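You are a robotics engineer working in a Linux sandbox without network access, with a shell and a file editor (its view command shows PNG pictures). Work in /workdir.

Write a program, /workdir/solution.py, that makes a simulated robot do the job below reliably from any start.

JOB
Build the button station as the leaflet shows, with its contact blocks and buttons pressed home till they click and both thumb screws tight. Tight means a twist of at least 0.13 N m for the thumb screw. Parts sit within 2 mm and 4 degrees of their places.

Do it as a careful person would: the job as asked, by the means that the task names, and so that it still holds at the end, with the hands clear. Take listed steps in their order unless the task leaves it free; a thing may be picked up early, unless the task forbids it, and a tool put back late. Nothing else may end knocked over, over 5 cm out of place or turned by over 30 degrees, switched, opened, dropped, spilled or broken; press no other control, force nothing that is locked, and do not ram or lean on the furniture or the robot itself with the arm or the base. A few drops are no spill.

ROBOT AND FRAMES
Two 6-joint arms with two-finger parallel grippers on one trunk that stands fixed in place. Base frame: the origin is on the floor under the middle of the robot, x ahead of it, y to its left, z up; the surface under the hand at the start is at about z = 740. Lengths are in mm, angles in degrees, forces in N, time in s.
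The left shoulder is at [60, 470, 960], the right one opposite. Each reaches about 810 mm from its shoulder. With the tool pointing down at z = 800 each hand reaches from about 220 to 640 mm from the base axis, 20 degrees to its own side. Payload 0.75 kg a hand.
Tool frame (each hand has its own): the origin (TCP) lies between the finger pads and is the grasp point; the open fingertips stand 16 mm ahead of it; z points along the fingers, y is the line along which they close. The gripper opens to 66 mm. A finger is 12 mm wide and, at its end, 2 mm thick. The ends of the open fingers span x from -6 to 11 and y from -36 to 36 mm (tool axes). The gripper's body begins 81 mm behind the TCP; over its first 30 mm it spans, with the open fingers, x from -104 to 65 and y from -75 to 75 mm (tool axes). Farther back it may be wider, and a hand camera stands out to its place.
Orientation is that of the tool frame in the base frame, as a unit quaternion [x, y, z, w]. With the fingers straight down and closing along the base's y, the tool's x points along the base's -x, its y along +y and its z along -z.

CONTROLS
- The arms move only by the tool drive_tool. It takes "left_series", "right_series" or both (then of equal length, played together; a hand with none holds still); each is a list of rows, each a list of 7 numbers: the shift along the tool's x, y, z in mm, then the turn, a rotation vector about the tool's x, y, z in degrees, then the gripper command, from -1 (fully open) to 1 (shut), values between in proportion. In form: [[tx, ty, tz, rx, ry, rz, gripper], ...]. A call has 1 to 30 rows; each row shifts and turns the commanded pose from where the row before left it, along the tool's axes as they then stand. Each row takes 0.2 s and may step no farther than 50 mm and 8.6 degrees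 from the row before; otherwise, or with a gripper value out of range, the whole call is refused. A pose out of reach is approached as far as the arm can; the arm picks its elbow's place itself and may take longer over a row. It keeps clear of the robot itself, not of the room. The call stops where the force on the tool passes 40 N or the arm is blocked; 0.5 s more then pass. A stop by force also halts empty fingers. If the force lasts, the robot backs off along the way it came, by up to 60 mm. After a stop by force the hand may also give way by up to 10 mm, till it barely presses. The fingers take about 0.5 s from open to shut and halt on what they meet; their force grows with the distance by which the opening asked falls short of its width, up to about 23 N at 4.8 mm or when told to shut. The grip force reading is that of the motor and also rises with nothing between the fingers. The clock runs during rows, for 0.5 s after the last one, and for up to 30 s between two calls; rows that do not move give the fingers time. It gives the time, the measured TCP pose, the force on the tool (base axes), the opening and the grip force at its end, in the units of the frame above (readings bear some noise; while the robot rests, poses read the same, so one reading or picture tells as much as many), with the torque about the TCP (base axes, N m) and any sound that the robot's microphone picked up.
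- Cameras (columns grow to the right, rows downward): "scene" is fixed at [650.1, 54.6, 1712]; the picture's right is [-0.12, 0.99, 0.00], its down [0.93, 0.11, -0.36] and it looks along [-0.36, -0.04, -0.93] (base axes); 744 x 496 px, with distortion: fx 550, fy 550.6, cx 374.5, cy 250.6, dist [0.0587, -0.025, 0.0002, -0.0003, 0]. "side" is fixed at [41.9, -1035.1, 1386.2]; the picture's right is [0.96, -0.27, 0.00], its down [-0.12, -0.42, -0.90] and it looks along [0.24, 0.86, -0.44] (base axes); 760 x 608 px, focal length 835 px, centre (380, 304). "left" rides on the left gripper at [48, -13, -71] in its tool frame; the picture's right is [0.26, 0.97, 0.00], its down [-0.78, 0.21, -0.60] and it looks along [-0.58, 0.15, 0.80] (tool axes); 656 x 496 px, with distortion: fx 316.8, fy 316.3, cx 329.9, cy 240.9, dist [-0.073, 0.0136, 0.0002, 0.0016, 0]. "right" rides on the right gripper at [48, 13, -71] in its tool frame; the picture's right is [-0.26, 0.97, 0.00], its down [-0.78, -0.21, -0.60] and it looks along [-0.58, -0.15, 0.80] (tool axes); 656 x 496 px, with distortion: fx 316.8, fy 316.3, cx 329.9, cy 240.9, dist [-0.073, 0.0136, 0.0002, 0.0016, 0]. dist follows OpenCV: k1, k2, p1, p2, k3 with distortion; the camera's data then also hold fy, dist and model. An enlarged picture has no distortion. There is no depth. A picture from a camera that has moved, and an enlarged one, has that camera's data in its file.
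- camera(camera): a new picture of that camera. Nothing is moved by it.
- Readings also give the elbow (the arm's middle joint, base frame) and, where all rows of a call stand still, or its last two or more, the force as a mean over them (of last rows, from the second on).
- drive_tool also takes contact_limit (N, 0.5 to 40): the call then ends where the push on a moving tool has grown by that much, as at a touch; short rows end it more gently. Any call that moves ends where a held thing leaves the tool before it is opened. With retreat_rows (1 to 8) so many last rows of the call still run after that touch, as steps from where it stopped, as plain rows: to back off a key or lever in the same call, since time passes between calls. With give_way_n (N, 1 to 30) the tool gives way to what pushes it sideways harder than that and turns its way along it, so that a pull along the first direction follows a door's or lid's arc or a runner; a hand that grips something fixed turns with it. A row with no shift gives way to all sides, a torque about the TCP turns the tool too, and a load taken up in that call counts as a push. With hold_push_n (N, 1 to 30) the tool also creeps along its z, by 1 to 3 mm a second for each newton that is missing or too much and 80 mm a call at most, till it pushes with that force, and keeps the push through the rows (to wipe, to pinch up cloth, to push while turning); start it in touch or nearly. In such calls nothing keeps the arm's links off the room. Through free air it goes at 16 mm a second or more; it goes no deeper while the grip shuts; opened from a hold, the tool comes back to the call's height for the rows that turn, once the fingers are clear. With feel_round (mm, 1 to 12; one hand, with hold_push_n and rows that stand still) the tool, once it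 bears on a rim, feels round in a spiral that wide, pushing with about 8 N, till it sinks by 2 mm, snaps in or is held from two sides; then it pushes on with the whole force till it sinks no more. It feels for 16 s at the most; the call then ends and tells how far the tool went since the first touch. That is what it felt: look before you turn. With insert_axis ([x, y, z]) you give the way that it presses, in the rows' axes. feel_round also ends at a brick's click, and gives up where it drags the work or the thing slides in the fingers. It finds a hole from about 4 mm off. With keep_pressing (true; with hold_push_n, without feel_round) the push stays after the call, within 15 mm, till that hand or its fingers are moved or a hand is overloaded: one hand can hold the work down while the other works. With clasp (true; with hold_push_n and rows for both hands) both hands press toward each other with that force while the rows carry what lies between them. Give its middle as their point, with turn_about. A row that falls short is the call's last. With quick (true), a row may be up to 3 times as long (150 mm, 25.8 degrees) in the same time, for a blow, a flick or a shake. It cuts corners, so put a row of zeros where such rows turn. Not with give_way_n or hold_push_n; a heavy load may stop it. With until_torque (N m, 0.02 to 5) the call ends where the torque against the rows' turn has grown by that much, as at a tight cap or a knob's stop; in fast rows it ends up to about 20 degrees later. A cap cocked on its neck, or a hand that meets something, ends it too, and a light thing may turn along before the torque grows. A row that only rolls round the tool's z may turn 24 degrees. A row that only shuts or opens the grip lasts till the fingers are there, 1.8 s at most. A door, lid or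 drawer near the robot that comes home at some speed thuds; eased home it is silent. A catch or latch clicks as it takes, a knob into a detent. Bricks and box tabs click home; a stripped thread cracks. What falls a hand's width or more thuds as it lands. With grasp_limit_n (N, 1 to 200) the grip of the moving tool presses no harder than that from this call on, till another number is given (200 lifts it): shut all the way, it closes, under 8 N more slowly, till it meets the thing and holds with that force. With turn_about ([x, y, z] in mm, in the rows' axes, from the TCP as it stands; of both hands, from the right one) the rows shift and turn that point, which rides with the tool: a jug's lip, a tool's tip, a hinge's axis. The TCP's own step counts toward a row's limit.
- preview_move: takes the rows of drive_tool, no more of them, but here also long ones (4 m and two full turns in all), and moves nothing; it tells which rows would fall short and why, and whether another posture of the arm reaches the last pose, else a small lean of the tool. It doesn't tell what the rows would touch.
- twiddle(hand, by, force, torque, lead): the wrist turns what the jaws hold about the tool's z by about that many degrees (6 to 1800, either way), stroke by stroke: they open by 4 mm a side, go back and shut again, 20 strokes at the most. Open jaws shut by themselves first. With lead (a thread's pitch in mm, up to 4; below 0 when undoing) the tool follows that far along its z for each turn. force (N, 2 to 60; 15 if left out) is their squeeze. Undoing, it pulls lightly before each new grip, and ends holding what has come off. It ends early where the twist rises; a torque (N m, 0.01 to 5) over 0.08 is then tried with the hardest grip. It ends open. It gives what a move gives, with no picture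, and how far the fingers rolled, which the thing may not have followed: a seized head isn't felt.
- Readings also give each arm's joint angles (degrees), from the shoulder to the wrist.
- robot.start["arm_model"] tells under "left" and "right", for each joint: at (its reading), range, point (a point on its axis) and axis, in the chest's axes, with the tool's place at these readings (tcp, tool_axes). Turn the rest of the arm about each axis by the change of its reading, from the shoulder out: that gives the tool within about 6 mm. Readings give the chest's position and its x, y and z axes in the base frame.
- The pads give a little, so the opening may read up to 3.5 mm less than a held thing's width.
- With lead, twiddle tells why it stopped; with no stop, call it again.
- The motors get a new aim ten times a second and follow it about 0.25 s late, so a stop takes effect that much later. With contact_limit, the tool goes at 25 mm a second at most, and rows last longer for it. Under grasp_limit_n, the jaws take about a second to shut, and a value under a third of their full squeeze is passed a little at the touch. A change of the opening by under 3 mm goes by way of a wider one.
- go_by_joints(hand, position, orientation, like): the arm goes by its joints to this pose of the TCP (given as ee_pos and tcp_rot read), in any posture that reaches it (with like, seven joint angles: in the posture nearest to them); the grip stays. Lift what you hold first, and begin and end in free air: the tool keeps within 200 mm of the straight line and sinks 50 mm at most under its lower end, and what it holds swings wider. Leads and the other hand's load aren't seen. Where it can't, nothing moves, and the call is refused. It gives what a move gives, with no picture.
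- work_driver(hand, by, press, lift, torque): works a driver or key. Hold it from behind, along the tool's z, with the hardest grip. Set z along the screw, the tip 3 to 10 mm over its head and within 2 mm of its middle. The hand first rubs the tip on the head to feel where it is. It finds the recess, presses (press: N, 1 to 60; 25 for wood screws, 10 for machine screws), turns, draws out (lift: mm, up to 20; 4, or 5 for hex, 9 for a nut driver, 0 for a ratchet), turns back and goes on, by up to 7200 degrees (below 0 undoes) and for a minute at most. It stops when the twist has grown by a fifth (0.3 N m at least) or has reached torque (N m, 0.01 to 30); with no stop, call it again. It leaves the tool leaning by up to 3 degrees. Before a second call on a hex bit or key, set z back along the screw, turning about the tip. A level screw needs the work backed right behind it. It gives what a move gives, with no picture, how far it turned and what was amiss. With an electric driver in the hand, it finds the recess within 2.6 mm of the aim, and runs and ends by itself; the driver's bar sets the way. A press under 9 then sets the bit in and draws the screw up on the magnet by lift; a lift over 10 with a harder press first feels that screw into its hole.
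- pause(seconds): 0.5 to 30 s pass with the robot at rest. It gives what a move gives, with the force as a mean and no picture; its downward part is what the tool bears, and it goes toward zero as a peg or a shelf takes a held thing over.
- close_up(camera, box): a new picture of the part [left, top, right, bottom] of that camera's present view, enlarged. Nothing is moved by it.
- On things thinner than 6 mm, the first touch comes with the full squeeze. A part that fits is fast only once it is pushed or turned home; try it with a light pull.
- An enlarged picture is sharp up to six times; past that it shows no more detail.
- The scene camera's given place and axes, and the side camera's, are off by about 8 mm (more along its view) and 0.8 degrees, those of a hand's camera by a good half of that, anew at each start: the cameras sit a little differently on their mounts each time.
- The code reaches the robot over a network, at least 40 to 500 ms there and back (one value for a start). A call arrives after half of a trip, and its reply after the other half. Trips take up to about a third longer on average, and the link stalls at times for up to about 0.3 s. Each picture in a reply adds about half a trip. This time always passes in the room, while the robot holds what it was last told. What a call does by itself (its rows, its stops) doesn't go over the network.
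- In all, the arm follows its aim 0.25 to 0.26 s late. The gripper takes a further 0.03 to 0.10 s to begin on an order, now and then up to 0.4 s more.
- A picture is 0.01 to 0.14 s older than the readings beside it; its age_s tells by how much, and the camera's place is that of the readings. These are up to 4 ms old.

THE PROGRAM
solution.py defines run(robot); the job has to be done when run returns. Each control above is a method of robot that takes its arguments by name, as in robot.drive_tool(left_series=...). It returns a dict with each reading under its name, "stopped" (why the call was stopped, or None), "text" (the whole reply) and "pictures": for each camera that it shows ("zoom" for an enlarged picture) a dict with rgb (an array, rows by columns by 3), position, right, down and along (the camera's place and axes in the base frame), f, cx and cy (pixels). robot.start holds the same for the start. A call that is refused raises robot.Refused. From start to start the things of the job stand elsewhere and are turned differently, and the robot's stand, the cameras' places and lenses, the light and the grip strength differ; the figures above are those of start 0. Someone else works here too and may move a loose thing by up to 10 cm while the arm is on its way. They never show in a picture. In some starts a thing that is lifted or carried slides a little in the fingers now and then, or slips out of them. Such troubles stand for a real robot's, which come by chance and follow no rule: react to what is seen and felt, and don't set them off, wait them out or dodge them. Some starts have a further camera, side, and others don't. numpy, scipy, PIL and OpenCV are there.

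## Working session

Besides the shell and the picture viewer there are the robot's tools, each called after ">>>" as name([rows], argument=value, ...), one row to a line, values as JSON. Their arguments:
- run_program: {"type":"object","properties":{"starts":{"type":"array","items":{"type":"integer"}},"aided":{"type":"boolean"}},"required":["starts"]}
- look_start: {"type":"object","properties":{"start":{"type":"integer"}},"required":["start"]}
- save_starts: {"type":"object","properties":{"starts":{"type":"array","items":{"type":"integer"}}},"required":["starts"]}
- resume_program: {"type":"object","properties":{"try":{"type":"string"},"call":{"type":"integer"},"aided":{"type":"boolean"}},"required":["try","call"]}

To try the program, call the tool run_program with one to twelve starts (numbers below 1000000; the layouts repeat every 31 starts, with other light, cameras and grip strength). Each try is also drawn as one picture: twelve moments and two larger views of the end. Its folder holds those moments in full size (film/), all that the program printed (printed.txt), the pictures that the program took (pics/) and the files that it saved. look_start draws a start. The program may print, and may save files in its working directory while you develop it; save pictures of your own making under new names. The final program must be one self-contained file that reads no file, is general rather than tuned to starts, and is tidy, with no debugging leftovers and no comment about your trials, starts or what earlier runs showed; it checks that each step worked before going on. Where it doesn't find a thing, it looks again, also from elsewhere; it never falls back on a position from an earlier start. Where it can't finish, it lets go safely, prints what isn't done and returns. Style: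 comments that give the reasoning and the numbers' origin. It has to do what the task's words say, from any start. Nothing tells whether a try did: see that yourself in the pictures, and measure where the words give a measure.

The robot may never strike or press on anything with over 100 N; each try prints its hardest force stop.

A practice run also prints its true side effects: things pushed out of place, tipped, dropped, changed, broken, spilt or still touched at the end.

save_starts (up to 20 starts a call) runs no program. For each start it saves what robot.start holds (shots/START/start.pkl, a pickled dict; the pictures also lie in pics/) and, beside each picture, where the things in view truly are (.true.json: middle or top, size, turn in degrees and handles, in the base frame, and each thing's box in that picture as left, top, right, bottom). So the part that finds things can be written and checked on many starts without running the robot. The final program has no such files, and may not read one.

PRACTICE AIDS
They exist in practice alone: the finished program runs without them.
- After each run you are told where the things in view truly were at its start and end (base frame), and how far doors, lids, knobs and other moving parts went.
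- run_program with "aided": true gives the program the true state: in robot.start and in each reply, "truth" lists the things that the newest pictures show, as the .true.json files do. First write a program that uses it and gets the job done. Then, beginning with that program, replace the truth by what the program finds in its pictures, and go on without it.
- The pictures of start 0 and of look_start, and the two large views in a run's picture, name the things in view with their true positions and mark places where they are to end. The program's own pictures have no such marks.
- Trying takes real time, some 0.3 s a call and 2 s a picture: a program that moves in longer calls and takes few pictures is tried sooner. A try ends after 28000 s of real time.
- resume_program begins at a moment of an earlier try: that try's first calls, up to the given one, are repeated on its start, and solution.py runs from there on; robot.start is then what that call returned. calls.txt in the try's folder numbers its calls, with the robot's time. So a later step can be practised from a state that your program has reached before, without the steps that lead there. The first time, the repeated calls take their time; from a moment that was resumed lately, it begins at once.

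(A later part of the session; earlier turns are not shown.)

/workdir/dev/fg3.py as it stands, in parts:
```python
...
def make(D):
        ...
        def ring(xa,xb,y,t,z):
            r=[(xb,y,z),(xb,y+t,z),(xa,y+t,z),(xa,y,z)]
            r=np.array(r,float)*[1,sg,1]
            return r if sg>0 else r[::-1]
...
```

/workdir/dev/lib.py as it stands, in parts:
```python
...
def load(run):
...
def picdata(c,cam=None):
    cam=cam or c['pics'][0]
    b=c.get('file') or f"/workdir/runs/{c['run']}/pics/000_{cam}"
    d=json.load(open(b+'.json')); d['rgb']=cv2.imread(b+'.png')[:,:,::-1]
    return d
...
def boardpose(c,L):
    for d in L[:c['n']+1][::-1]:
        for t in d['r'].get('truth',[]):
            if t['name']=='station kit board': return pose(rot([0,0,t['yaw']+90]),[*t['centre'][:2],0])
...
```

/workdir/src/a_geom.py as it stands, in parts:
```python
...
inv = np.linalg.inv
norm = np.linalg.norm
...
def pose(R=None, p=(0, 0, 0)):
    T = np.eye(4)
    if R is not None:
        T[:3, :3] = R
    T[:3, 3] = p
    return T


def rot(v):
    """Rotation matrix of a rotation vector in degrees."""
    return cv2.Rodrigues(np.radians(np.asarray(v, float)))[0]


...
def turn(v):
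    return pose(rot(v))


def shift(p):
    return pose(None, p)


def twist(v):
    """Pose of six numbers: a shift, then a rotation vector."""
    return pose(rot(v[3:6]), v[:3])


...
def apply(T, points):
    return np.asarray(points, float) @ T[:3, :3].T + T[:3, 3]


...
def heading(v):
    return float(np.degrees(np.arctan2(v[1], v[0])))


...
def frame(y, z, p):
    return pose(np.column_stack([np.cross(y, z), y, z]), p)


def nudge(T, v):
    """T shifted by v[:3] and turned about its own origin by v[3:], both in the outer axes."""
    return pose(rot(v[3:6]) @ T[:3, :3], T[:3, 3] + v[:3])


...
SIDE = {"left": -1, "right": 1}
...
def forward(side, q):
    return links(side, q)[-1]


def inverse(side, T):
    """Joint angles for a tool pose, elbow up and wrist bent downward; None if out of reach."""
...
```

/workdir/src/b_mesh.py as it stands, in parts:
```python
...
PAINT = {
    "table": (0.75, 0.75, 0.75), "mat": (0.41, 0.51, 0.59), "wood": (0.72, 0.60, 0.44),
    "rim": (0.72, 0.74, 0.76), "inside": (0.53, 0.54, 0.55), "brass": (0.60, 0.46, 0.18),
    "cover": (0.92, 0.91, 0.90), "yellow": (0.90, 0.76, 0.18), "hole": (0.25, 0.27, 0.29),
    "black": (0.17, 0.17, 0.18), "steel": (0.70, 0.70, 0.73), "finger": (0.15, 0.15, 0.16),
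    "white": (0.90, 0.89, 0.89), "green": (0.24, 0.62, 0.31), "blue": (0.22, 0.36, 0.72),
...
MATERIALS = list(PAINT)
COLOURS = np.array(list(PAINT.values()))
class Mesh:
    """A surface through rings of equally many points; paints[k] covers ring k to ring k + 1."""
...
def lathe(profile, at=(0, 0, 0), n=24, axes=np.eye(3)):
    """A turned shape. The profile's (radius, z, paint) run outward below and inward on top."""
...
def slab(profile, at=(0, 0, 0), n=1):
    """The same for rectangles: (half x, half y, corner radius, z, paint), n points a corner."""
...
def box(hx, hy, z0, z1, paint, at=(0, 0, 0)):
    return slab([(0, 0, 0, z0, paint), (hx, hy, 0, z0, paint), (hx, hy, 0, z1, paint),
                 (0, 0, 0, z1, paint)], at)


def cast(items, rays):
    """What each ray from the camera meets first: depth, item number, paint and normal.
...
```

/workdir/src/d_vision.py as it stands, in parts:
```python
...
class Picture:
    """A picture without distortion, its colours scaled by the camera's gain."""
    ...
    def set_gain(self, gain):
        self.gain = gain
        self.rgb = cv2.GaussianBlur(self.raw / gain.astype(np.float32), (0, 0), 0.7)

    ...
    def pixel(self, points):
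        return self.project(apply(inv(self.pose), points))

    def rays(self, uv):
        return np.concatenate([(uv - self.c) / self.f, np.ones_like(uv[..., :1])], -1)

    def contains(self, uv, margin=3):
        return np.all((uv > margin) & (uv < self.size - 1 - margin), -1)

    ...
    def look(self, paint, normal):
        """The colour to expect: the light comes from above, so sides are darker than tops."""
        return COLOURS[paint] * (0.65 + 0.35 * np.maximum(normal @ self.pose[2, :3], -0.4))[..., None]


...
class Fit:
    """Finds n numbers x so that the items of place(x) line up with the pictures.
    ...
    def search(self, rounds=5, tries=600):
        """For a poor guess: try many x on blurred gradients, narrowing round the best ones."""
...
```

View /workdir/view/a.png

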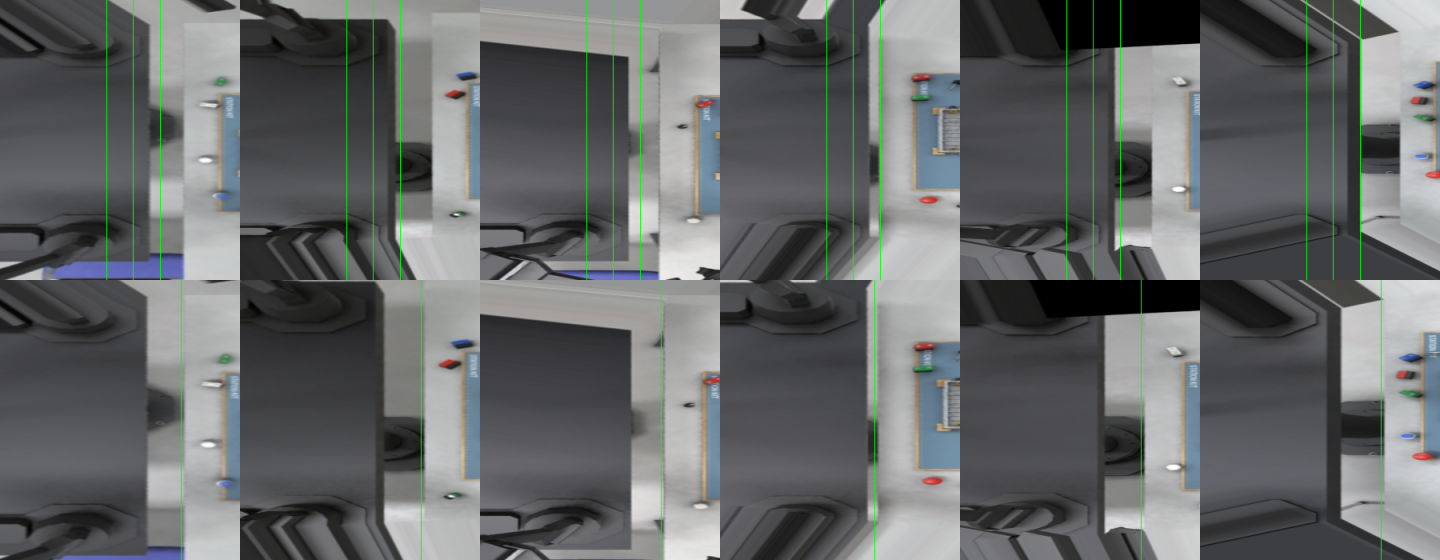

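```bash
cd /workdir; cat > src/c_kit.py <<'E'


# ----------------------------------------------------------------------------------------------
# The kit and the hand. Sizes were measured on enlarged pictures.
# ----------------------------------------------------------------------------------------------

# The board's frame has the base frame's axes and lies on the floor under the middle of the board.
TABLE_Z, BOARD_Z = 740.0, 748.6
BOARD_HALF = np.array([140.0, 320.0])
TABLE_EDGE = -210.0
POSTS = [np.array([100.0, y, BOARD_Z]) for y in (-170.0, 170.0)]
STATION = np.array([-60.0, 0.0, BOARD_Z])

# The station's frame lies in the middle of the base's underside, with y toward the cable gland.
# The leaflet's order from the gland on is white, green, blue, and red in the yellow ring.
SLOT_Y = {"red": -63.0, "blue": -21.0, "green": 21.0, "white": 63.0}
SCREW_Y = (-101.0, 101.0)
FLOOR, POCKET_TOP, LEDGE, RIM, COVER_TOP = 3.0, 9.7, 16.0, 22.0, 52.0

BOARD = [slab([(*BOARD_HALF, 0, TABLE_Z, "wood"), (*BOARD_HALF, 0, 748.1, "wood"),
               (134.2, 314.2, 0, 748.1, "mat"), (134.2, 314.2, 0, BOARD_Z, "mat"),
               (0, 0, 0, BOARD_Z, "mat")])]
BOARD += [lathe([(16, 0, "wood"), (16, 3, "wood"), (9, 3, "wood"), (9, 46, "wood"),
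                 (3.5, 46, "hole"), (0, 46, "hole")], post) for post in POSTS]
BOARD += [box(hx, hy, 0, 6.9, "wood", STATION + [sx * x, sy * y, 0])
          for hx, hy, x, y in ((4.9, 18.3, 34.8, 108.5), (7.8, 4.9, 22.1, 121.9))
          for sx in (1, -1) for sy in (1, -1)]

BASE = [slab([(29, 116, 5, 0, "rim"), (29, 116, 5, LEDGE, "rim"), (25.5, 112.5, 3, LEDGE, "rim"),
              (25.5, 112.5, 3, RIM, "rim"), (22.4, 109.4, 2, RIM, "inside"),
              (22.4, 109.4, 2, FLOOR, "inside"), (0, 0, 0, FLOOR, "inside")], n=4),
        lathe([(7.5, 0, "black"), (7.5, 13, "black"), (4, 18, "black"), (0, 18, "black")],
              [0, 116, 9], 12, rot(-90 * X))]
BASE += [slab([(20.4, 12.4, 0, FLOOR, "inside"), (20.4, 12.4, 0, POCKET_TOP, "inside"),
               (17.1, 9.1, 0, POCKET_TOP, "inside"), (17.1, 9.1, 0, FLOOR, "inside")], y * Y)
         for y in SLOT_Y.values()]
BASE += [lathe([(6.9, FLOOR, "brass"), (6.9, 21.6, "brass"), (0, 21.6, "brass")], y * Y)
         for y in SCREW_Y]

# The leaflet's frame lies in the middle of its foot; it leans back by 30 degrees. The four
# largest red dots printed on it serve to find it.
LEAFLET = [Mesh([[[x, y, 0], [x + 153, y, 265], [x + 196, y, 0], [x + 98, y, 0]]
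                 for x, y in ((0, 210), (0, -210))], ["paper"])]
LEAFLET_DOTS = np.array([[34, -165, 60], [51, -9, 90], [43, 129, 75], [103, 29, 181]])


def block_meshes(colour):
    return [slab([(0, 0, 0, 0, "black"), (17, 8.9, 0, 0, "black"), (17, 8.9, 0, 12, colour),
                  (17, 8.9, 0, 27.5, colour), (0, 0, 0, 27.5, colour)]),
            box(3.9, 2.9, 27.5, 30.6, colour)]


def button_meshes(colour):
    return [lathe([(0, 0, "black"), (9.8, 0, "black"), (10.8, 1.5, "black"), (10.8, 14, "steel"),
                   (14.4, 14, "steel"), (14.4, 23, "steel"), (11.7, 23, colour),
                   (11.7, 28.2, colour), (9.7, 28.7, colour), (0, 29, colour)])]


def mushroom_meshes(colour):
    return [lathe([(0, 0, "black"), (9.7, 0, "black"), (10.7, 1.5, "black"), (10.7, 14, "black"),
                   (14.3, 14, "black"), (14.3, 22, colour), (17.8, 22, colour), (17.8, 31.9, colour),
                   (12, 35.2, colour), (0, 37, colour)])]


def screw_meshes(colour):
    return [lathe([(0, 0, "steel"), (1.4, 0, "steel"), (2.2, 1, "steel"), (2.2, 42, "steel")], n=8),
            lathe([(0, 42, colour), (5.8, 42, colour), (5.8, 46, colour), (9.75, 46, colour),
                   (9.75, 57.8, colour), (0, 57.8, colour)], n=16)]


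def cover_meshes(colour):
    def disc(radius, y, paint, z=35.7):
        return lathe([(radius, z, paint), (0, z, paint)], y * Y)
    return ([slab([(29, 116, 5, 0.6, colour), (29, 116, 5, 34.1, colour),
                   (27.5, 114.5, 3.5, 35.6, colour), (0, 0, 0, 35.6, colour)], n=4),
             disc(20.45, SLOT_Y["red"], "yellow", 35.65)]
            + [disc(10.9, y, "hole") for y in SLOT_Y.values()] + [disc(2.75, y, "hole") for y in SCREW_Y])


class Kind:
    """A sort of part. Its frame lies in the middle of its underside, as it sits in the station.

    centre: the point by which it is looked for.
    rests: how it can lie, as (rotation vector, the yaw after which it looks the same again).
    spins: the turns about its own z that leave it as it is.
    """

    def __init__(self, make, colours, centre, rests, spins):
        self.meshes = {colour: make(colour) for colour in colours}
        self.shape = self.meshes[colours[0]]
        self.points = np.vstack([m.points for m in self.shape])
        self.centre, self.rests = np.array(centre, float), rests
        self.radius = norm(self.points - self.centre, axis=1).max()
        self.spins = np.array([turn(Z * a) for a in spins])
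        self.round = len(spins) > 2

    def resting(self, R, xy, z):
        """The pose with this rotation that has its centre over xy and its lowest point at z."""
        return pose(R, [*(xy - (R @ self.centre)[:2]), z - (self.points @ R[2]).min()])


EVERY_WAY = range(0, 360, 15)
BLOCK = Kind(block_meshes, list(SLOT_Y), 15 * Z,
             [(0 * X, 180), (90 * X, 360), (90 * Y, 360), (180 * X, 180)], (0, 180))
BUTTON = Kind(button_meshes, ["blue", "green", "white"], 18 * Z,
              [(0 * Y, 1), (74 * Y, 360), (180 * Y, 1)], EVERY_WAY)
MUSHROOM = Kind(mushroom_meshes, ["red"], 22 * Z, [(0 * Y, 1), (71 * Y, 360), (163 * Y, 360)], EVERY_WAY)
SCREW = Kind(screw_meshes, ["black"], 52 * Z, [(90 * Y, 360), (80 * Y, 360), (180 * Y, 1)], EVERY_WAY)
COVER = Kind(cover_meshes, ["cover"], [0, SLOT_Y["red"], 35], [(0 * X, 360)], (0,))


def finger_meshes(sign):
    """A finger's wedge, and the part behind it. Its tip touches the plane y = 0."""
    def loft(*sections):
        rings = [np.array([(x1, y0, z), (x1, y1, z), (x0, y1, z), (x0, y0, z)])[::sign] * [1, sign, 1]
                 for z, x0, x1, y0, y1 in sections]
        return [Mesh(rings + [np.tile(rings[-1].mean(0), (4, 1))], ["finger"] * len(rings))]
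    return (loft((-35, -20, 18.3, 5.1, 24.5), (16, -1.8, 8.2, 0, 1.8)),
            loft((-80, -34, 30, 6, 33), (-54, -34, 34, 6, 33), (-40, -22.5, 20.5, 5.2, 27.5),
                 (-33.5, -20.2, 18.7, 4.6, 24.5)))


FINGERS = {sign: finger_meshes(sign) for sign in (1, -1)}
# Where each hand's camera is said to sit, in its tool frame.
MOUNT = {side: pose(Rotation.from_matrix([[-0.2567 * s, -0.7753, -0.5771], [0.9665, -0.206 * s, -0.1531 * s],
                                          [0, -0.597, 0.8022]]).as_matrix(), [47.9, 12.75 * s, -71.4])
         for side, s in SIDE.items()}
E
python - <<'E'
import re
s=open('/workdir/src/d_vision.py').read()
s=s.replace('''        return COLOURS[paint] * (0.65 + 0.35 * np.maximum(normal @ self.pose[2, :3], -0.4))[..., None]
''','''        shade = 0.65 + 0.35 * np.maximum(normal @ self.pose[2, :3], -0.4)
        return np.minimum(COLOURS[paint] * shade[..., None], 1 / self.gain)

    def draw(self, items, uv):
        """For a grid of pixels: the number of the item seen there, its paint and its normal."""
        _, owner, paint, normal = cast(items, self.rays(uv.reshape(-1, 2)))
        normal[owner < 0] = self.pose[2, :3]
        return owner.reshape(uv.shape[:2]), paint.reshape(uv.shape[:2]), normal.reshape(*uv.shape[:2], 3)

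    def grid(self, step):
        return np.stack(np.meshgrid(*(np.arange(step / 2, n - 1, step) for n in self.size)), -1)

    def on_level(self, uv, z):
        """Where the rays through these pixels meet the height z; far off if they never do."""
        ways = self.rays(uv) @ self.pose[:3, :3].T
        return self.pose[:3, 3] + ways * (z - self.pose[2, 3]) / np.minimum(ways[..., 2:], -0.02)
''')
open('/workdir/src/d_vision.py','w').write(s)
E
cat > src/e_world.py <<'E'


# ----------------------------------------------------------------------------------------------
# What is known of the room: where the board, the cameras and the hands truly are, and the parts
# ----------------------------------------------------------------------------------------------

class Part:
    def __init__(self, name, kind, colour):
        self.name, self.kind, self.colour = name, kind, colour
        self.meshes = kind.meshes[colour]
        self.pose = None        # where it lies loose, if that is known
        self.seat = None        # its pose in the station's frame, once it is there

    @property
    def centre(self):
        return apply(self.pose, self.kind.centre)


class World:
    """The arms' readings are off by a fixed angle at each joint, the cameras sit askew and the
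    board lies loose. All of that is one state x with covariance P, which every picture of the
    board narrows, as in a Kalman filter."""

    BOARD, BASE, SCENE = slice(0, 3), slice(3, 6), slice(6, 12)
    JOINTS = {"left": slice(12, 18), "right": slice(24, 30)}
    MOUNT = {"left": slice(18, 24), "right": slice(30, 36)}
    # Standard deviations at the start. The base has under a millimetre of play in its cleats.
    ARM_DOUBT = [1.0, 0.35, 0.35, 2.4, 1.5, 2.6, 3.8, 3.8, 3.8, 0.35, 0.35, 0.35]
    DOUBT = np.r_[15, 15, 1.5, 0.4, 0.4, 0.2, 6, 6, 6, 0.6, 0.6, 0.6, ARM_DOUBT, ARM_DOUBT]
    JITTER = np.array([0.25, 0.25, 0.25, 0.06, 0.06, 0.06])     # of a hand's camera, each picture

    def __init__(self, robot):
        self.robot, self.gains, self.gaps = robot, {}, {}
        self.x, self.P = np.zeros(36), np.diag(self.DOUBT ** 2)
        self.leaflet = self.table_edge = None
        self.blocks = [Part(f"{c} contact block", BLOCK, c) for c in SLOT_Y]
        self.cover = Part("cover", COVER, "cover")
        self.screws = [Part(f"{n} thumb screw", SCREW, "black") for n in ("first", "second")]
        self.buttons = [Part(f"{c} button", MUSHROOM if c == "red" else BUTTON, c) for c in SLOT_Y]
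        self.parts = [*self.blocks, self.cover, *self.screws, *self.buttons]

    def board(self, x=None):
        v = (self.x if x is None else x)[self.BOARD]
        return pose(rot(Z * v[2]), [v[0], v[1], 0])

    def station(self, x=None):
        v = (self.x if x is None else x)[self.BASE]
        return self.board(x) @ pose(rot(Z * v[2]), STATION + [v[0], v[1], 0])

    def mount(self, side, x=None):
        return MOUNT[side] @ twist((self.x if x is None else x)[self.MOUNT[side]])

    def camera(self, picture, x):
        side = picture.camera
        if side == "scene":
            return nudge(picture.told, x[self.SCENE])
        return forward(side, picture.q + x[self.JOINTS[side]]) @ self.mount(side, x)

    def level(self, xy):
        """The height of the board or the table there."""
        local = apply(inv(self.board()), [*xy[:2], 0])
        return BOARD_Z if np.all(np.abs(local[:2]) < BOARD_HALF) else TABLE_Z

    def fixed(self, x=None):
        """The board, the base and what is built into it, as (meshes, pose)."""
        S = self.station(x)
        return ([(BOARD, self.board(x)), (BASE, S)]
                + [(p.meshes, S @ p.seat) for p in self.parts if p.seat is not None])

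    def loose(self, but=None):
        return ([(p.meshes, p.pose) for p in self.parts if p.pose is not None and p is not but]
                + [(LEAFLET, T) for T in [self.leaflet] if T is not None])

    def fingers(self, picture, x=None):
        """Both wedges and then their rear parts, in the frame of the camera that rides with them."""
        if picture.camera == "scene":
            return []
        T = inv(self.mount(picture.camera, x))
        return [(FINGERS[s][k], T @ shift(Y * s * picture.gap / 2)) for k in (0, 1) for s in (1, -1)]

    def backdrop(self, picture, things):
        C = inv(picture.pose)
        return self.fingers(picture) + [(meshes, C @ T) for meshes, T in things]

    def shoot(self, camera, box=None):
        reply = (self.robot.camera(camera=camera) if box is None
                 else self.robot.close_up(camera=camera, box=[int(v) for v in box]))
        return self.develop(camera, reply["pictures"][camera if box is None else "zoom"])

    def develop(self, camera, data):
        picture = Picture(data, self.gains.get(camera))
        picture.camera = camera
        if camera in SIDE:
            picture.q = inverse(camera, picture.told @ inv(MOUNT[camera]))
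            picture.gap = self.gaps[camera]
        picture.pose = self.camera(picture, self.x)
        return picture

    def balance(self, picture):
        """Take the camera's brightness and colour cast from the blue mat."""
        uv = picture.grid(9)
        _, paint, _ = picture.draw(self.backdrop(picture, self.fixed()), uv)
        seen = picture.at(uv, picture.raw)[paint == MATERIALS.index("mat")]
        seen = seen[(seen[:, 2] > 1.15 * seen[:, 0]) & (seen[:, 2] > 0.2)]
        if len(seen) > 60:
            self.gains[picture.camera] = np.median(seen, 0) / PAINT["mat"]
            picture.set_gain(self.gains[picture.camera])

    def loosen(self, part, doubt):
        self.P[part, part] += np.diag(np.square(doubt))

    def learn(self, picture, search=False, fingers=False, held=None):
        """Fit the state to the edges of the fixed things, or of the fingers. True if they fit."""
        jitter = self.JITTER * (0.1 if picture.camera == "scene" else 1)
        L = np.linalg.cholesky(self.P)
        others = self.loose()

        def place(z):
            x = self.x + L @ z[:36]
            C = inv(self.camera(picture, x) @ twist(z[36:] * jitter))
            own = self.fingers(picture, x) + ([held] if held else [])
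            room = [(meshes, C @ T) for meshes, T in self.fixed(x) + others]
            return [own + room if fingers else room + own]

        fit = Fit([picture], place, 42, 2 if fingers else len(self.fixed()), spacing=8)
        (fit.search() if search else fit).refine((12, 8, 5, 3) if search else (7, 4, 3))
        good = fit.support > 0.3 and fit.count > (60 if fingers else 130) and fit.x @ fit.x < 40
        self.last_fit = fit
        if good:
            self.x = self.x + L @ fit.x[:36]
            self.P = L @ inv(fit.information)[:36, :36] @ L.T + 1e-8 * np.eye(36)
            picture.pose = self.camera(picture, self.x) @ twist(fit.x[36:] * jitter)
        return good

    def find_board(self, picture):
        """The mat is the one large blue patch on the grey table."""
        step = 5
        x, y = np.meshgrid(np.arange(190, 800, step), np.arange(-700, 700, step))
        uv = picture.pixel(np.stack([x, y, 0 * x + BOARD_Z], -1))
        seen, inside = picture.at(uv, picture.raw) + 0.03, picture.contains(uv)
        blue = np.log(seen[..., 2] / seen[..., 0])
        blue = np.clip(blue - np.percentile(blue[inside], 35), 0, 0.25) - 0.125
        share = cv2.blur(blue * inside, tuple((2 * BOARD_HALF / step).astype(int).tolist()),
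                         borderType=cv2.BORDER_CONSTANT)
        self.x[self.BOARD] = x.flat[share.argmax()], y.flat[share.argmax()], 0
        self.loosen(self.BOARD, self.DOUBT[self.BOARD])
        self.balance(picture)
        return self.learn(picture, search=True)

    def find_leaflet(self, picture):
        """Slide and turn the leaflet behind the board till its red dots fall on red."""
        red = np.maximum(picture.rgb[..., 0] - picture.rgb[..., 1:].max(-1) - 0.08, 0)
        scale = picture.f / (picture.pose[2, 3] - TABLE_Z)
        best = np.r_[self.x[0] + 205, self.x[1], 0]
        for reach, blur in (([45, 180, 14], 7), ([8, 9, 2.5], 3)):
            tries = best + reach * np.stack(np.meshgrid(
                *(np.linspace(-1, 1, n) for n in (15, 55, 15))), -1).reshape(225, 55, 3)
            a = np.radians(tries[..., 2])
            soft = cv2.GaussianBlur(red, (0, 0), blur * scale)
            score = sum(np.sqrt(picture.at(picture.pixel(np.stack(
                [tries[..., 0] + u * np.cos(a) - v * np.sin(a), tries[..., 1] + u * np.sin(a) + v * np.cos(a),
                 0 * a + TABLE_Z + w], -1)), soft)) for u, v, w in LEAFLET_DOTS)
            best = tries.reshape(-1, 3)[score.argmax()]
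        self.leaflet = pose(rot(Z * best[2]), [best[0], best[1], TABLE_Z])
E
cat > src/f_find.py <<'E'


# ----------------------------------------------------------------------------------------------
# Finding parts: draw each way a part can lie, and keep what explains the picture best
# ----------------------------------------------------------------------------------------------

def tint_and_shade(seen, expected):
    """The squared difference in tint, and the logarithm of the ratio of brightness."""
    seen, expected = seen + 0.06, expected + 0.06
    a, b = seen.sum(-1, keepdims=True), expected.sum(-1, keepdims=True)
    return ((seen / a - expected / b) ** 2).sum(-1), np.log(a / b)[..., 0]


class Patch:
    """The pixels of a grid, and how badly the known things explain each of them."""

    def __init__(self, world, picture, uv, things):
        self.picture, self.uv = picture, uv
        self.items = world.backdrop(picture, things)
        owner, self.paint, normal = picture.draw(self.items, uv)
        self.seen = picture.at(uv)
        # Nothing shows behind a finger or the leaflet, and the table's edge ends the search.
        ground = picture.on_level(uv, TABLE_Z + 10)
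        self.free = (picture.contains(uv, 1) & ((owner < 0) | (owner >= len(world.fingers(picture))))
                     & (self.paint != MATERIALS.index("paper")))
        self.on_table = ground[..., 0] > world.table_edge
        tint, shade = tint_and_shade(self.seen, picture.look(self.paint, normal))
        # Table and mat are each as bright as their lighter half is hereabouts.
        plain = np.zeros_like(self.free)
        for name in ("table", "mat"):
            mine = (self.paint == MATERIALS.index(name)) & self.free & self.on_table
            if (mine & (tint < 0.05 ** 2)).sum() > 40:
                shade[mine] -= np.percentile(shade[mine & (tint < 0.05 ** 2)], 60)
            plain |= mine
        self.plain, self.tint, self.shade = plain, tint, shade
        lit = (shade / np.where(plain, 0.09, 0.22)) ** 2
        shadow = np.where(shade < 0, 2.5 + (np.minimum(shade + 0.5, 0) / 0.15) ** 2, 99)
        self.cost = np.minimum(tint / np.where(plain, 0.025, 0.05) ** 2 + np.minimum(lit, shadow), 10)
        self.cost = np.where(self.on_table, self.cost, np.minimum(self.cost, 3))
        self.maps = {}

    def gain(self, paint, top):
        """For each pixel: how much better this paint explains it than the known things do."""
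        if (paint, top) not in self.maps:
            name = MATERIALS[paint]
            expected = np.minimum(COLOURS[paint] * (1.0 if top else 0.7), 1 / self.picture.gain)
            tint, shade = tint_and_shade(self.seen, expected)
            # Metal mirrors anything; coloured plastic fades in highlights.
            spread = 0.45 if name == "steel" else 0.17 if name in ("white", "cover") and top else 0.3
            fade = 0.04 if np.ptp(COLOURS[paint]) < 0.1 else 0.075
            cost = tint / fade ** 2 + (shade / spread) ** 2 + 2 * np.log(spread / 0.12)
            self.maps[paint, top] = ((self.cost - np.minimum(cost, 10)) * self.free).astype(np.float32)
        return self.maps[paint, top]

    def layers(self, meshes, T):
        """The part alone as masks, one for each paint on its tops and on its sides."""
        owner, paint, normal = self.picture.draw([(meshes, inv(self.picture.pose) @ T)], self.uv)
        label = np.where(owner == 0, 2 * paint + (normal @ self.picture.pose[2, :3] > 0.5), -1)
        return {divmod(int(k), 2): label == k for k in np.unique(label) if k >= 0}


class Sighting:
    """A part of some kind and colour at a pose, fitted to one picture."""

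    def __init__(self, patch, kind, colour, T):
        self.patch, self.kind, self.colour, self.pose = patch, kind, colour, T
        self.score = self.support = 0.0

    @property
    def centre(self):
        return apply(self.pose, self.kind.centre)

    def refine(self, lift=0.3, tilt=0.5):
        """Fit the edges, with that much doubt about height and tilt, and weigh the evidence."""
        patch, kind, meshes = self.patch, self.kind, self.kind.meshes[self.colour]
        picture, start = patch.picture, self.pose @ shift(kind.centre)
        C, doubt = inv(picture.pose), np.array([2.5, 2.5, lift, tilt, tilt, 7])
        scale = picture.f / norm(start[:3, 3] - picture.pose[:3, 3])

        def moved(x):
            return nudge(start, x * doubt) @ shift(-kind.centre)

        fit = Fit([picture], lambda x: [[(meshes, C @ moved(x))] + patch.items], 6,
                  spacing=max(3, 2 * scale))
        fit.refine([max(3, int(mm * scale)) for mm in ((4, 4, 2, 1) if tilt > 2 else (3, 1.5, 1))])
        found = Sighting(patch, kind, self.colour, moved(fit.x))
        area = sum(patch.gain(*key)[mask].sum() for key, mask in patch.layers(meshes, found.pose).items())
        step = norm(patch.uv[0, 1] - patch.uv[0, 0]) / scale
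        found.support, found.fit = fit.support, fit
        found.area = area * step ** 2
        found.edge = (fit.support - 0.25) * fit.count * fit.spacing / scale
        found.score = found.area / 40 + found.edge - fit.x @ fit.x / 2 - 6 * (tilt > 2)
        return found


def patch_round(world, picture, point, half, things):
    scale = picture.f / norm(point - picture.pose[:3, 3])
    s = np.linspace(-half, half, 91) * scale
    return Patch(world, picture, picture.pixel(point) + np.stack(np.meshgrid(s, s), -1), things)


def placings(world, kind, uv, picture, height=None):
    """The ways in which a part seen at this pixel may lie."""
    spot = picture.on_level(uv, BOARD_Z + 12)
    local = apply(inv(world.board()), spot)[:2]
    inset = BOARD_HALF - np.abs(local)
    levels = [z for z, may in ((BOARD_Z, inset.min() > -12), (TABLE_Z, inset.min() < 8)) if may]
    turns = [rot(Z * yaw) @ rot(v) for v, period in kind.rests
             for yaw in range(0, period, 10 if kind in (SCREW, COVER) else 20)]
    ways = [(R, z) for R in turns for z in levels]
    if kind is BLOCK and -28 < inset.min() < 5:
        # A block may stand on the table with one end up on the board's edge.
        outward = np.eye(3)[inset.argmin()] * np.sign(local[inset.argmin()])
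        ways += [(rot(np.cross(Z, outward) * 21) @ R, TABLE_Z) for R in turns[:27]]
    for R, z in ways:
        height = apply(kind.resting(R, spot[:2], z), kind.centre)[2]
        yield kind.resting(R, picture.on_level(uv, height)[:2], z)


def identify(world, picture, point, kinds, things, reach=14):
    """The best sighting of each kind and colour within reach (mm) of a point, the best first."""
    half = max(kind.radius for kind in kinds) + reach + 3
    patch, uv = patch_round(world, picture, point, half, things), picture.pixel(point)
    n, step = int(np.ceil(reach / half * 45)), patch.uv[0, 1, 0] - patch.uv[0, 0, 0]
    guesses = []
    for kind in kinds:
        stand_in = MATERIALS.index(next(iter(kind.meshes)))
        for T in placings(world, kind, uv, picture):
            layers = patch.layers(kind.shape, T)
            if not layers:
                continue
            u, v, w, h = cv2.boundingRect(np.any(list(layers.values()), 0)[n:-n, n:-n].astype(np.uint8))
            masks = {key: m[n + v:n + v + h, n + u:n + u + w].astype(np.float32) for key, m in layers.items()}

            def slide(paint, top, mask):
                return cv2.matchTemplate(patch.gain(paint, top)[v:v + h + 2 * n, u:u + w + 2 * n],
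                                         mask, cv2.TM_CCORR)

            shared = sum(slide(*key, m) for key, m in masks.items() if key[0] != stand_in)
            for colour in kind.meshes:
                total = shared + sum(slide(MATERIALS.index(colour), key[1], m)
                                     for key, m in masks.items() if key[0] == stand_in)
                _, best, _, at = cv2.minMaxLoc(total)
                centre = apply(T, kind.centre)
                moved = picture.on_level(uv + (np.array(at) - n) * step, centre[2]) - centre
                guesses.append((best * (half / 45) ** 2, kind, colour, shift(moved) @ T))
    guesses.sort(key=lambda g: -g[0])
    # Only the best few unlike guesses are worth fitting.
    found = []
    for area, kind, colour, T in guesses:
        if len(found) == 8 or area < 0.6 * guesses[0][0] - 500:
            break
        alike = [f for f in found if (f.kind, f.colour) == (kind, colour)]
        if len(alike) < 4 and all(norm(f.pose[:3, 2] - T[:3, 2]) > 0.3 or abs(f.pose[2, 3] - T[2, 3]) > 5
                                  or not kind.round and abs(f.pose[:3, 0] @ T[:3, 0]) < 0.85 for f in alike):
            found.append(Sighting(patch, kind, colour, T))
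    found = sorted((f.refine() for f in found), key=lambda f: -f.score)
    found += [f.refine(2.5, 7) for f in found[:2] if f.kind is not COVER]
    return sorted(found, key=lambda f: -f.score)


def seeds(world, picture, things):
    """Points at which something shows that the known things do not explain, the plainest first."""
    scale = picture.f / norm(picture.on_level(picture.size / 2, TABLE_Z) - picture.pose[:3, 3])
    uv = picture.grid(max(2.0, 2.2 * scale))
    patch = Patch(world, picture, uv, things)
    # The light changes across a whole picture, so here brightness counts against the surroundings.
    around = cv2.medianBlur(np.clip(patch.shade * 100 + 128, 0, 255).astype(np.uint8), 31) / 100 - 1.28
    shade = patch.shade - np.where(patch.plain, around, 0)
    odd = np.minimum(patch.tint / 0.04 ** 2 + (shade / np.where(shade > 0, 0.1, 0.25)) ** 2, 8)
    odd = np.where(patch.plain, odd, np.maximum(patch.cost - 4, 0)) * patch.free * patch.on_table
    # Opening takes out lines and lettering, which are thinner than any part.
    odd = cv2.morphologyEx(odd.astype(np.float32), cv2.MORPH_OPEN, np.ones((3, 3), np.uint8))
    odd = cv2.GaussianBlur(odd, (0, 0), 3)
    peaks = (odd == cv2.dilate(odd, np.ones((11, 11), np.uint8))) & (odd > 0.6)
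    order = np.argsort(-odd[peaks])
    return picture.on_level(uv[peaks][order], BOARD_Z + 12), odd[peaks][order]
E
cat > dev/det1.py <<'E'
exec(open('/workdir/dev/lib.py').read())
def truth_kind(t):
    n=t['name']
    return (BLOCK,n.split()[0]) if 'block' in n else (MUSHROOM,'red') if n=='red button' else (BUTTON,n.split()[0]) if 'button' in n and 'station' not in n else (SCREW,'black') if 'screw' in n else (COVER,'cover') if 'cover' in n else None
NAME={BLOCK:'K',BUTTON:'B',MUSHROOM:'M',SCREW:'S',COVER:'C'}
def setup(s):
    L=load(f'009_start{s}'); w=World(None); p=w.develop('scene',picdata(L[3])); t0=time.time()
    ok=w.find_board(p); w.balance(p); w.find_leaflet(p); w.table_edge=w.x[0]+TABLE_EDGE
    tr={(t['name'],tuple(t['centre'])):t for c in L for t in c['r'].get('truth',[])}
    tr=list({(t['name'],tuple(np.round(np.array(t['centre'])/20))):t for t in tr.values()}.values())
    return L,w,p,ok,tr
if __name__=='__main__':
  for s in (32,35,36,37,40,42,43,44,46,47,51,54):
    t0=time.time(); L,w,p,ok,tr=setup(s); W=boardpose(L[3],L); lf=[t for t in tr if 'leaflet' in t['name']]
    print(s,ok,round(w.last_fit.support,2),w.x[:3]-[*W[:2,3],0],(apply(w.leaflet,[99,0,0])[:2]-lf[0]['centre'][:2],heading(w.leaflet[:,0])-lf[0]['yaw']-90) if lf else '',round(time.time()-t0,1),end=' ')
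    t0=time.time(); T=[w.develop('scene',picdata(c)) for c in L[4:]]
    print([ (int(w.learn(t)),round(w.last_fit.support,2)) for t in T[1:3]+T[5:7]],w.x[:3]-[*W[:2,3],0],w.x[3:6],round(time.time()-t0,1))
E
export OMP_NUM_THREADS=1; python dev/det1.py
```

```text
32 True 0.64 [-1.69 -2.16 -0.48]  1.0 [(1, 0.61), (1, 0.63), (1, 0.67), (1, 0.58)] [ 0.94 -3.94 -0.44] [ 0.07 -0.05  0.01] 1.0
35 True 0.59 [ 3.11 -5.54  0.07] (array([ 3.4 , -6.39]), -0.3571428571428612) 0.9 [(1, 0.66), (1, 0.67), (1, 0.71), (1, 0.68)] [ 2.17 -3.58  0.06] [0.09 0.02 0.  ] 1.2
36 True 0.61 [-17.49   0.71  -0.06] (array([-16.92,  -2.19]), 0.2857142857142918) 0.9 [(1, 0.71), (1, 0.73), (1, 0.61), (1, 0.66)] [-8.14  1.48 -0.14] [-0.12  0.33  0.01] 1.0
37 True 0.63 [-9.89  3.16 -0.06]  0.9 [(1, 0.88), (1, 0.8), (1, 0.69), (1, 0.71)] [-4.82  0.9  -0.12] [ 0.17  0.06 -0.  ] 0.9
40 True 0.58 [-2.03 -8.01 -0.  ]  0.9 [(1, 0.78), (1, 0.83), (1, 0.63), (1, 0.63)] [ 2.1  -7.29 -0.06] [0.12 0.12 0.01] 1.0
42 True 0.58 [-9.51  1.33 -0.1 ] (array([-9.51, -0.67]), 0.0) 0.9 [(1, 0.79), (1, 0.75), (1, 0.7), (1, 0.76)] [-5.47 -3.92 -0.29] [0.11 0.16 0.01] 0.9
43 True 0.67 [-2.99 -2.01  0.84]  0.9 [(1, 0.71), (1, 0.68), (1, 0.71), (1, 0.73)] [-2.03 -0.28  0.88] [0.11 0.03 0.  ] 1.0
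44 True 0.67 [-2.68  2.85  0.54]  0.9 [(1, 0.8), (1, 0.78), (1, 0.68), (1, 0.71)] [0.98 0.96 0.44] [ 0.29  0.06 -0.03] 0.9
46 True 0.59 [ 1.91 -4.41  0.16] (array([ 1.38, -4.16]), -0.2857142857142918) 1.0 [(1, 0.73), (1, 0.7), (1, 0.75), (1, 0.72)] [10.66 -1.28 -0.12] [-0.2   0.23  0.02] 1.0
47 True 0.63 [  8.97 -15.     0.41] (array([  9.72, -11.02]), 0.0) 0.9 [(1, 0.64), (1, 0.71), (1, 0.59), (1, 0.61)] [20.05 -4.23  0.09] [-0.44  0.4   0.01] 0.9
51 True 0.63 [ 2.21 -6.08 -0.46]  0.9 [(1, 0.62), (1, 0.64), (1, 0.61), (1, 0.62)] [ 7.1  -3.44 -0.37] [-0.1  -0.01  0.  ] 0.9
54 True 0.54 [2.01 2.1  0.52] (array([1.5 , 3.55]), 0.7142857142857082) 0.9 [(1, 0.69), (1, 0.66), (1, 0.58), (1, 0.56)] [6.84 5.13 0.56] [-0.15 -0.01 -0.02] 1.0
```

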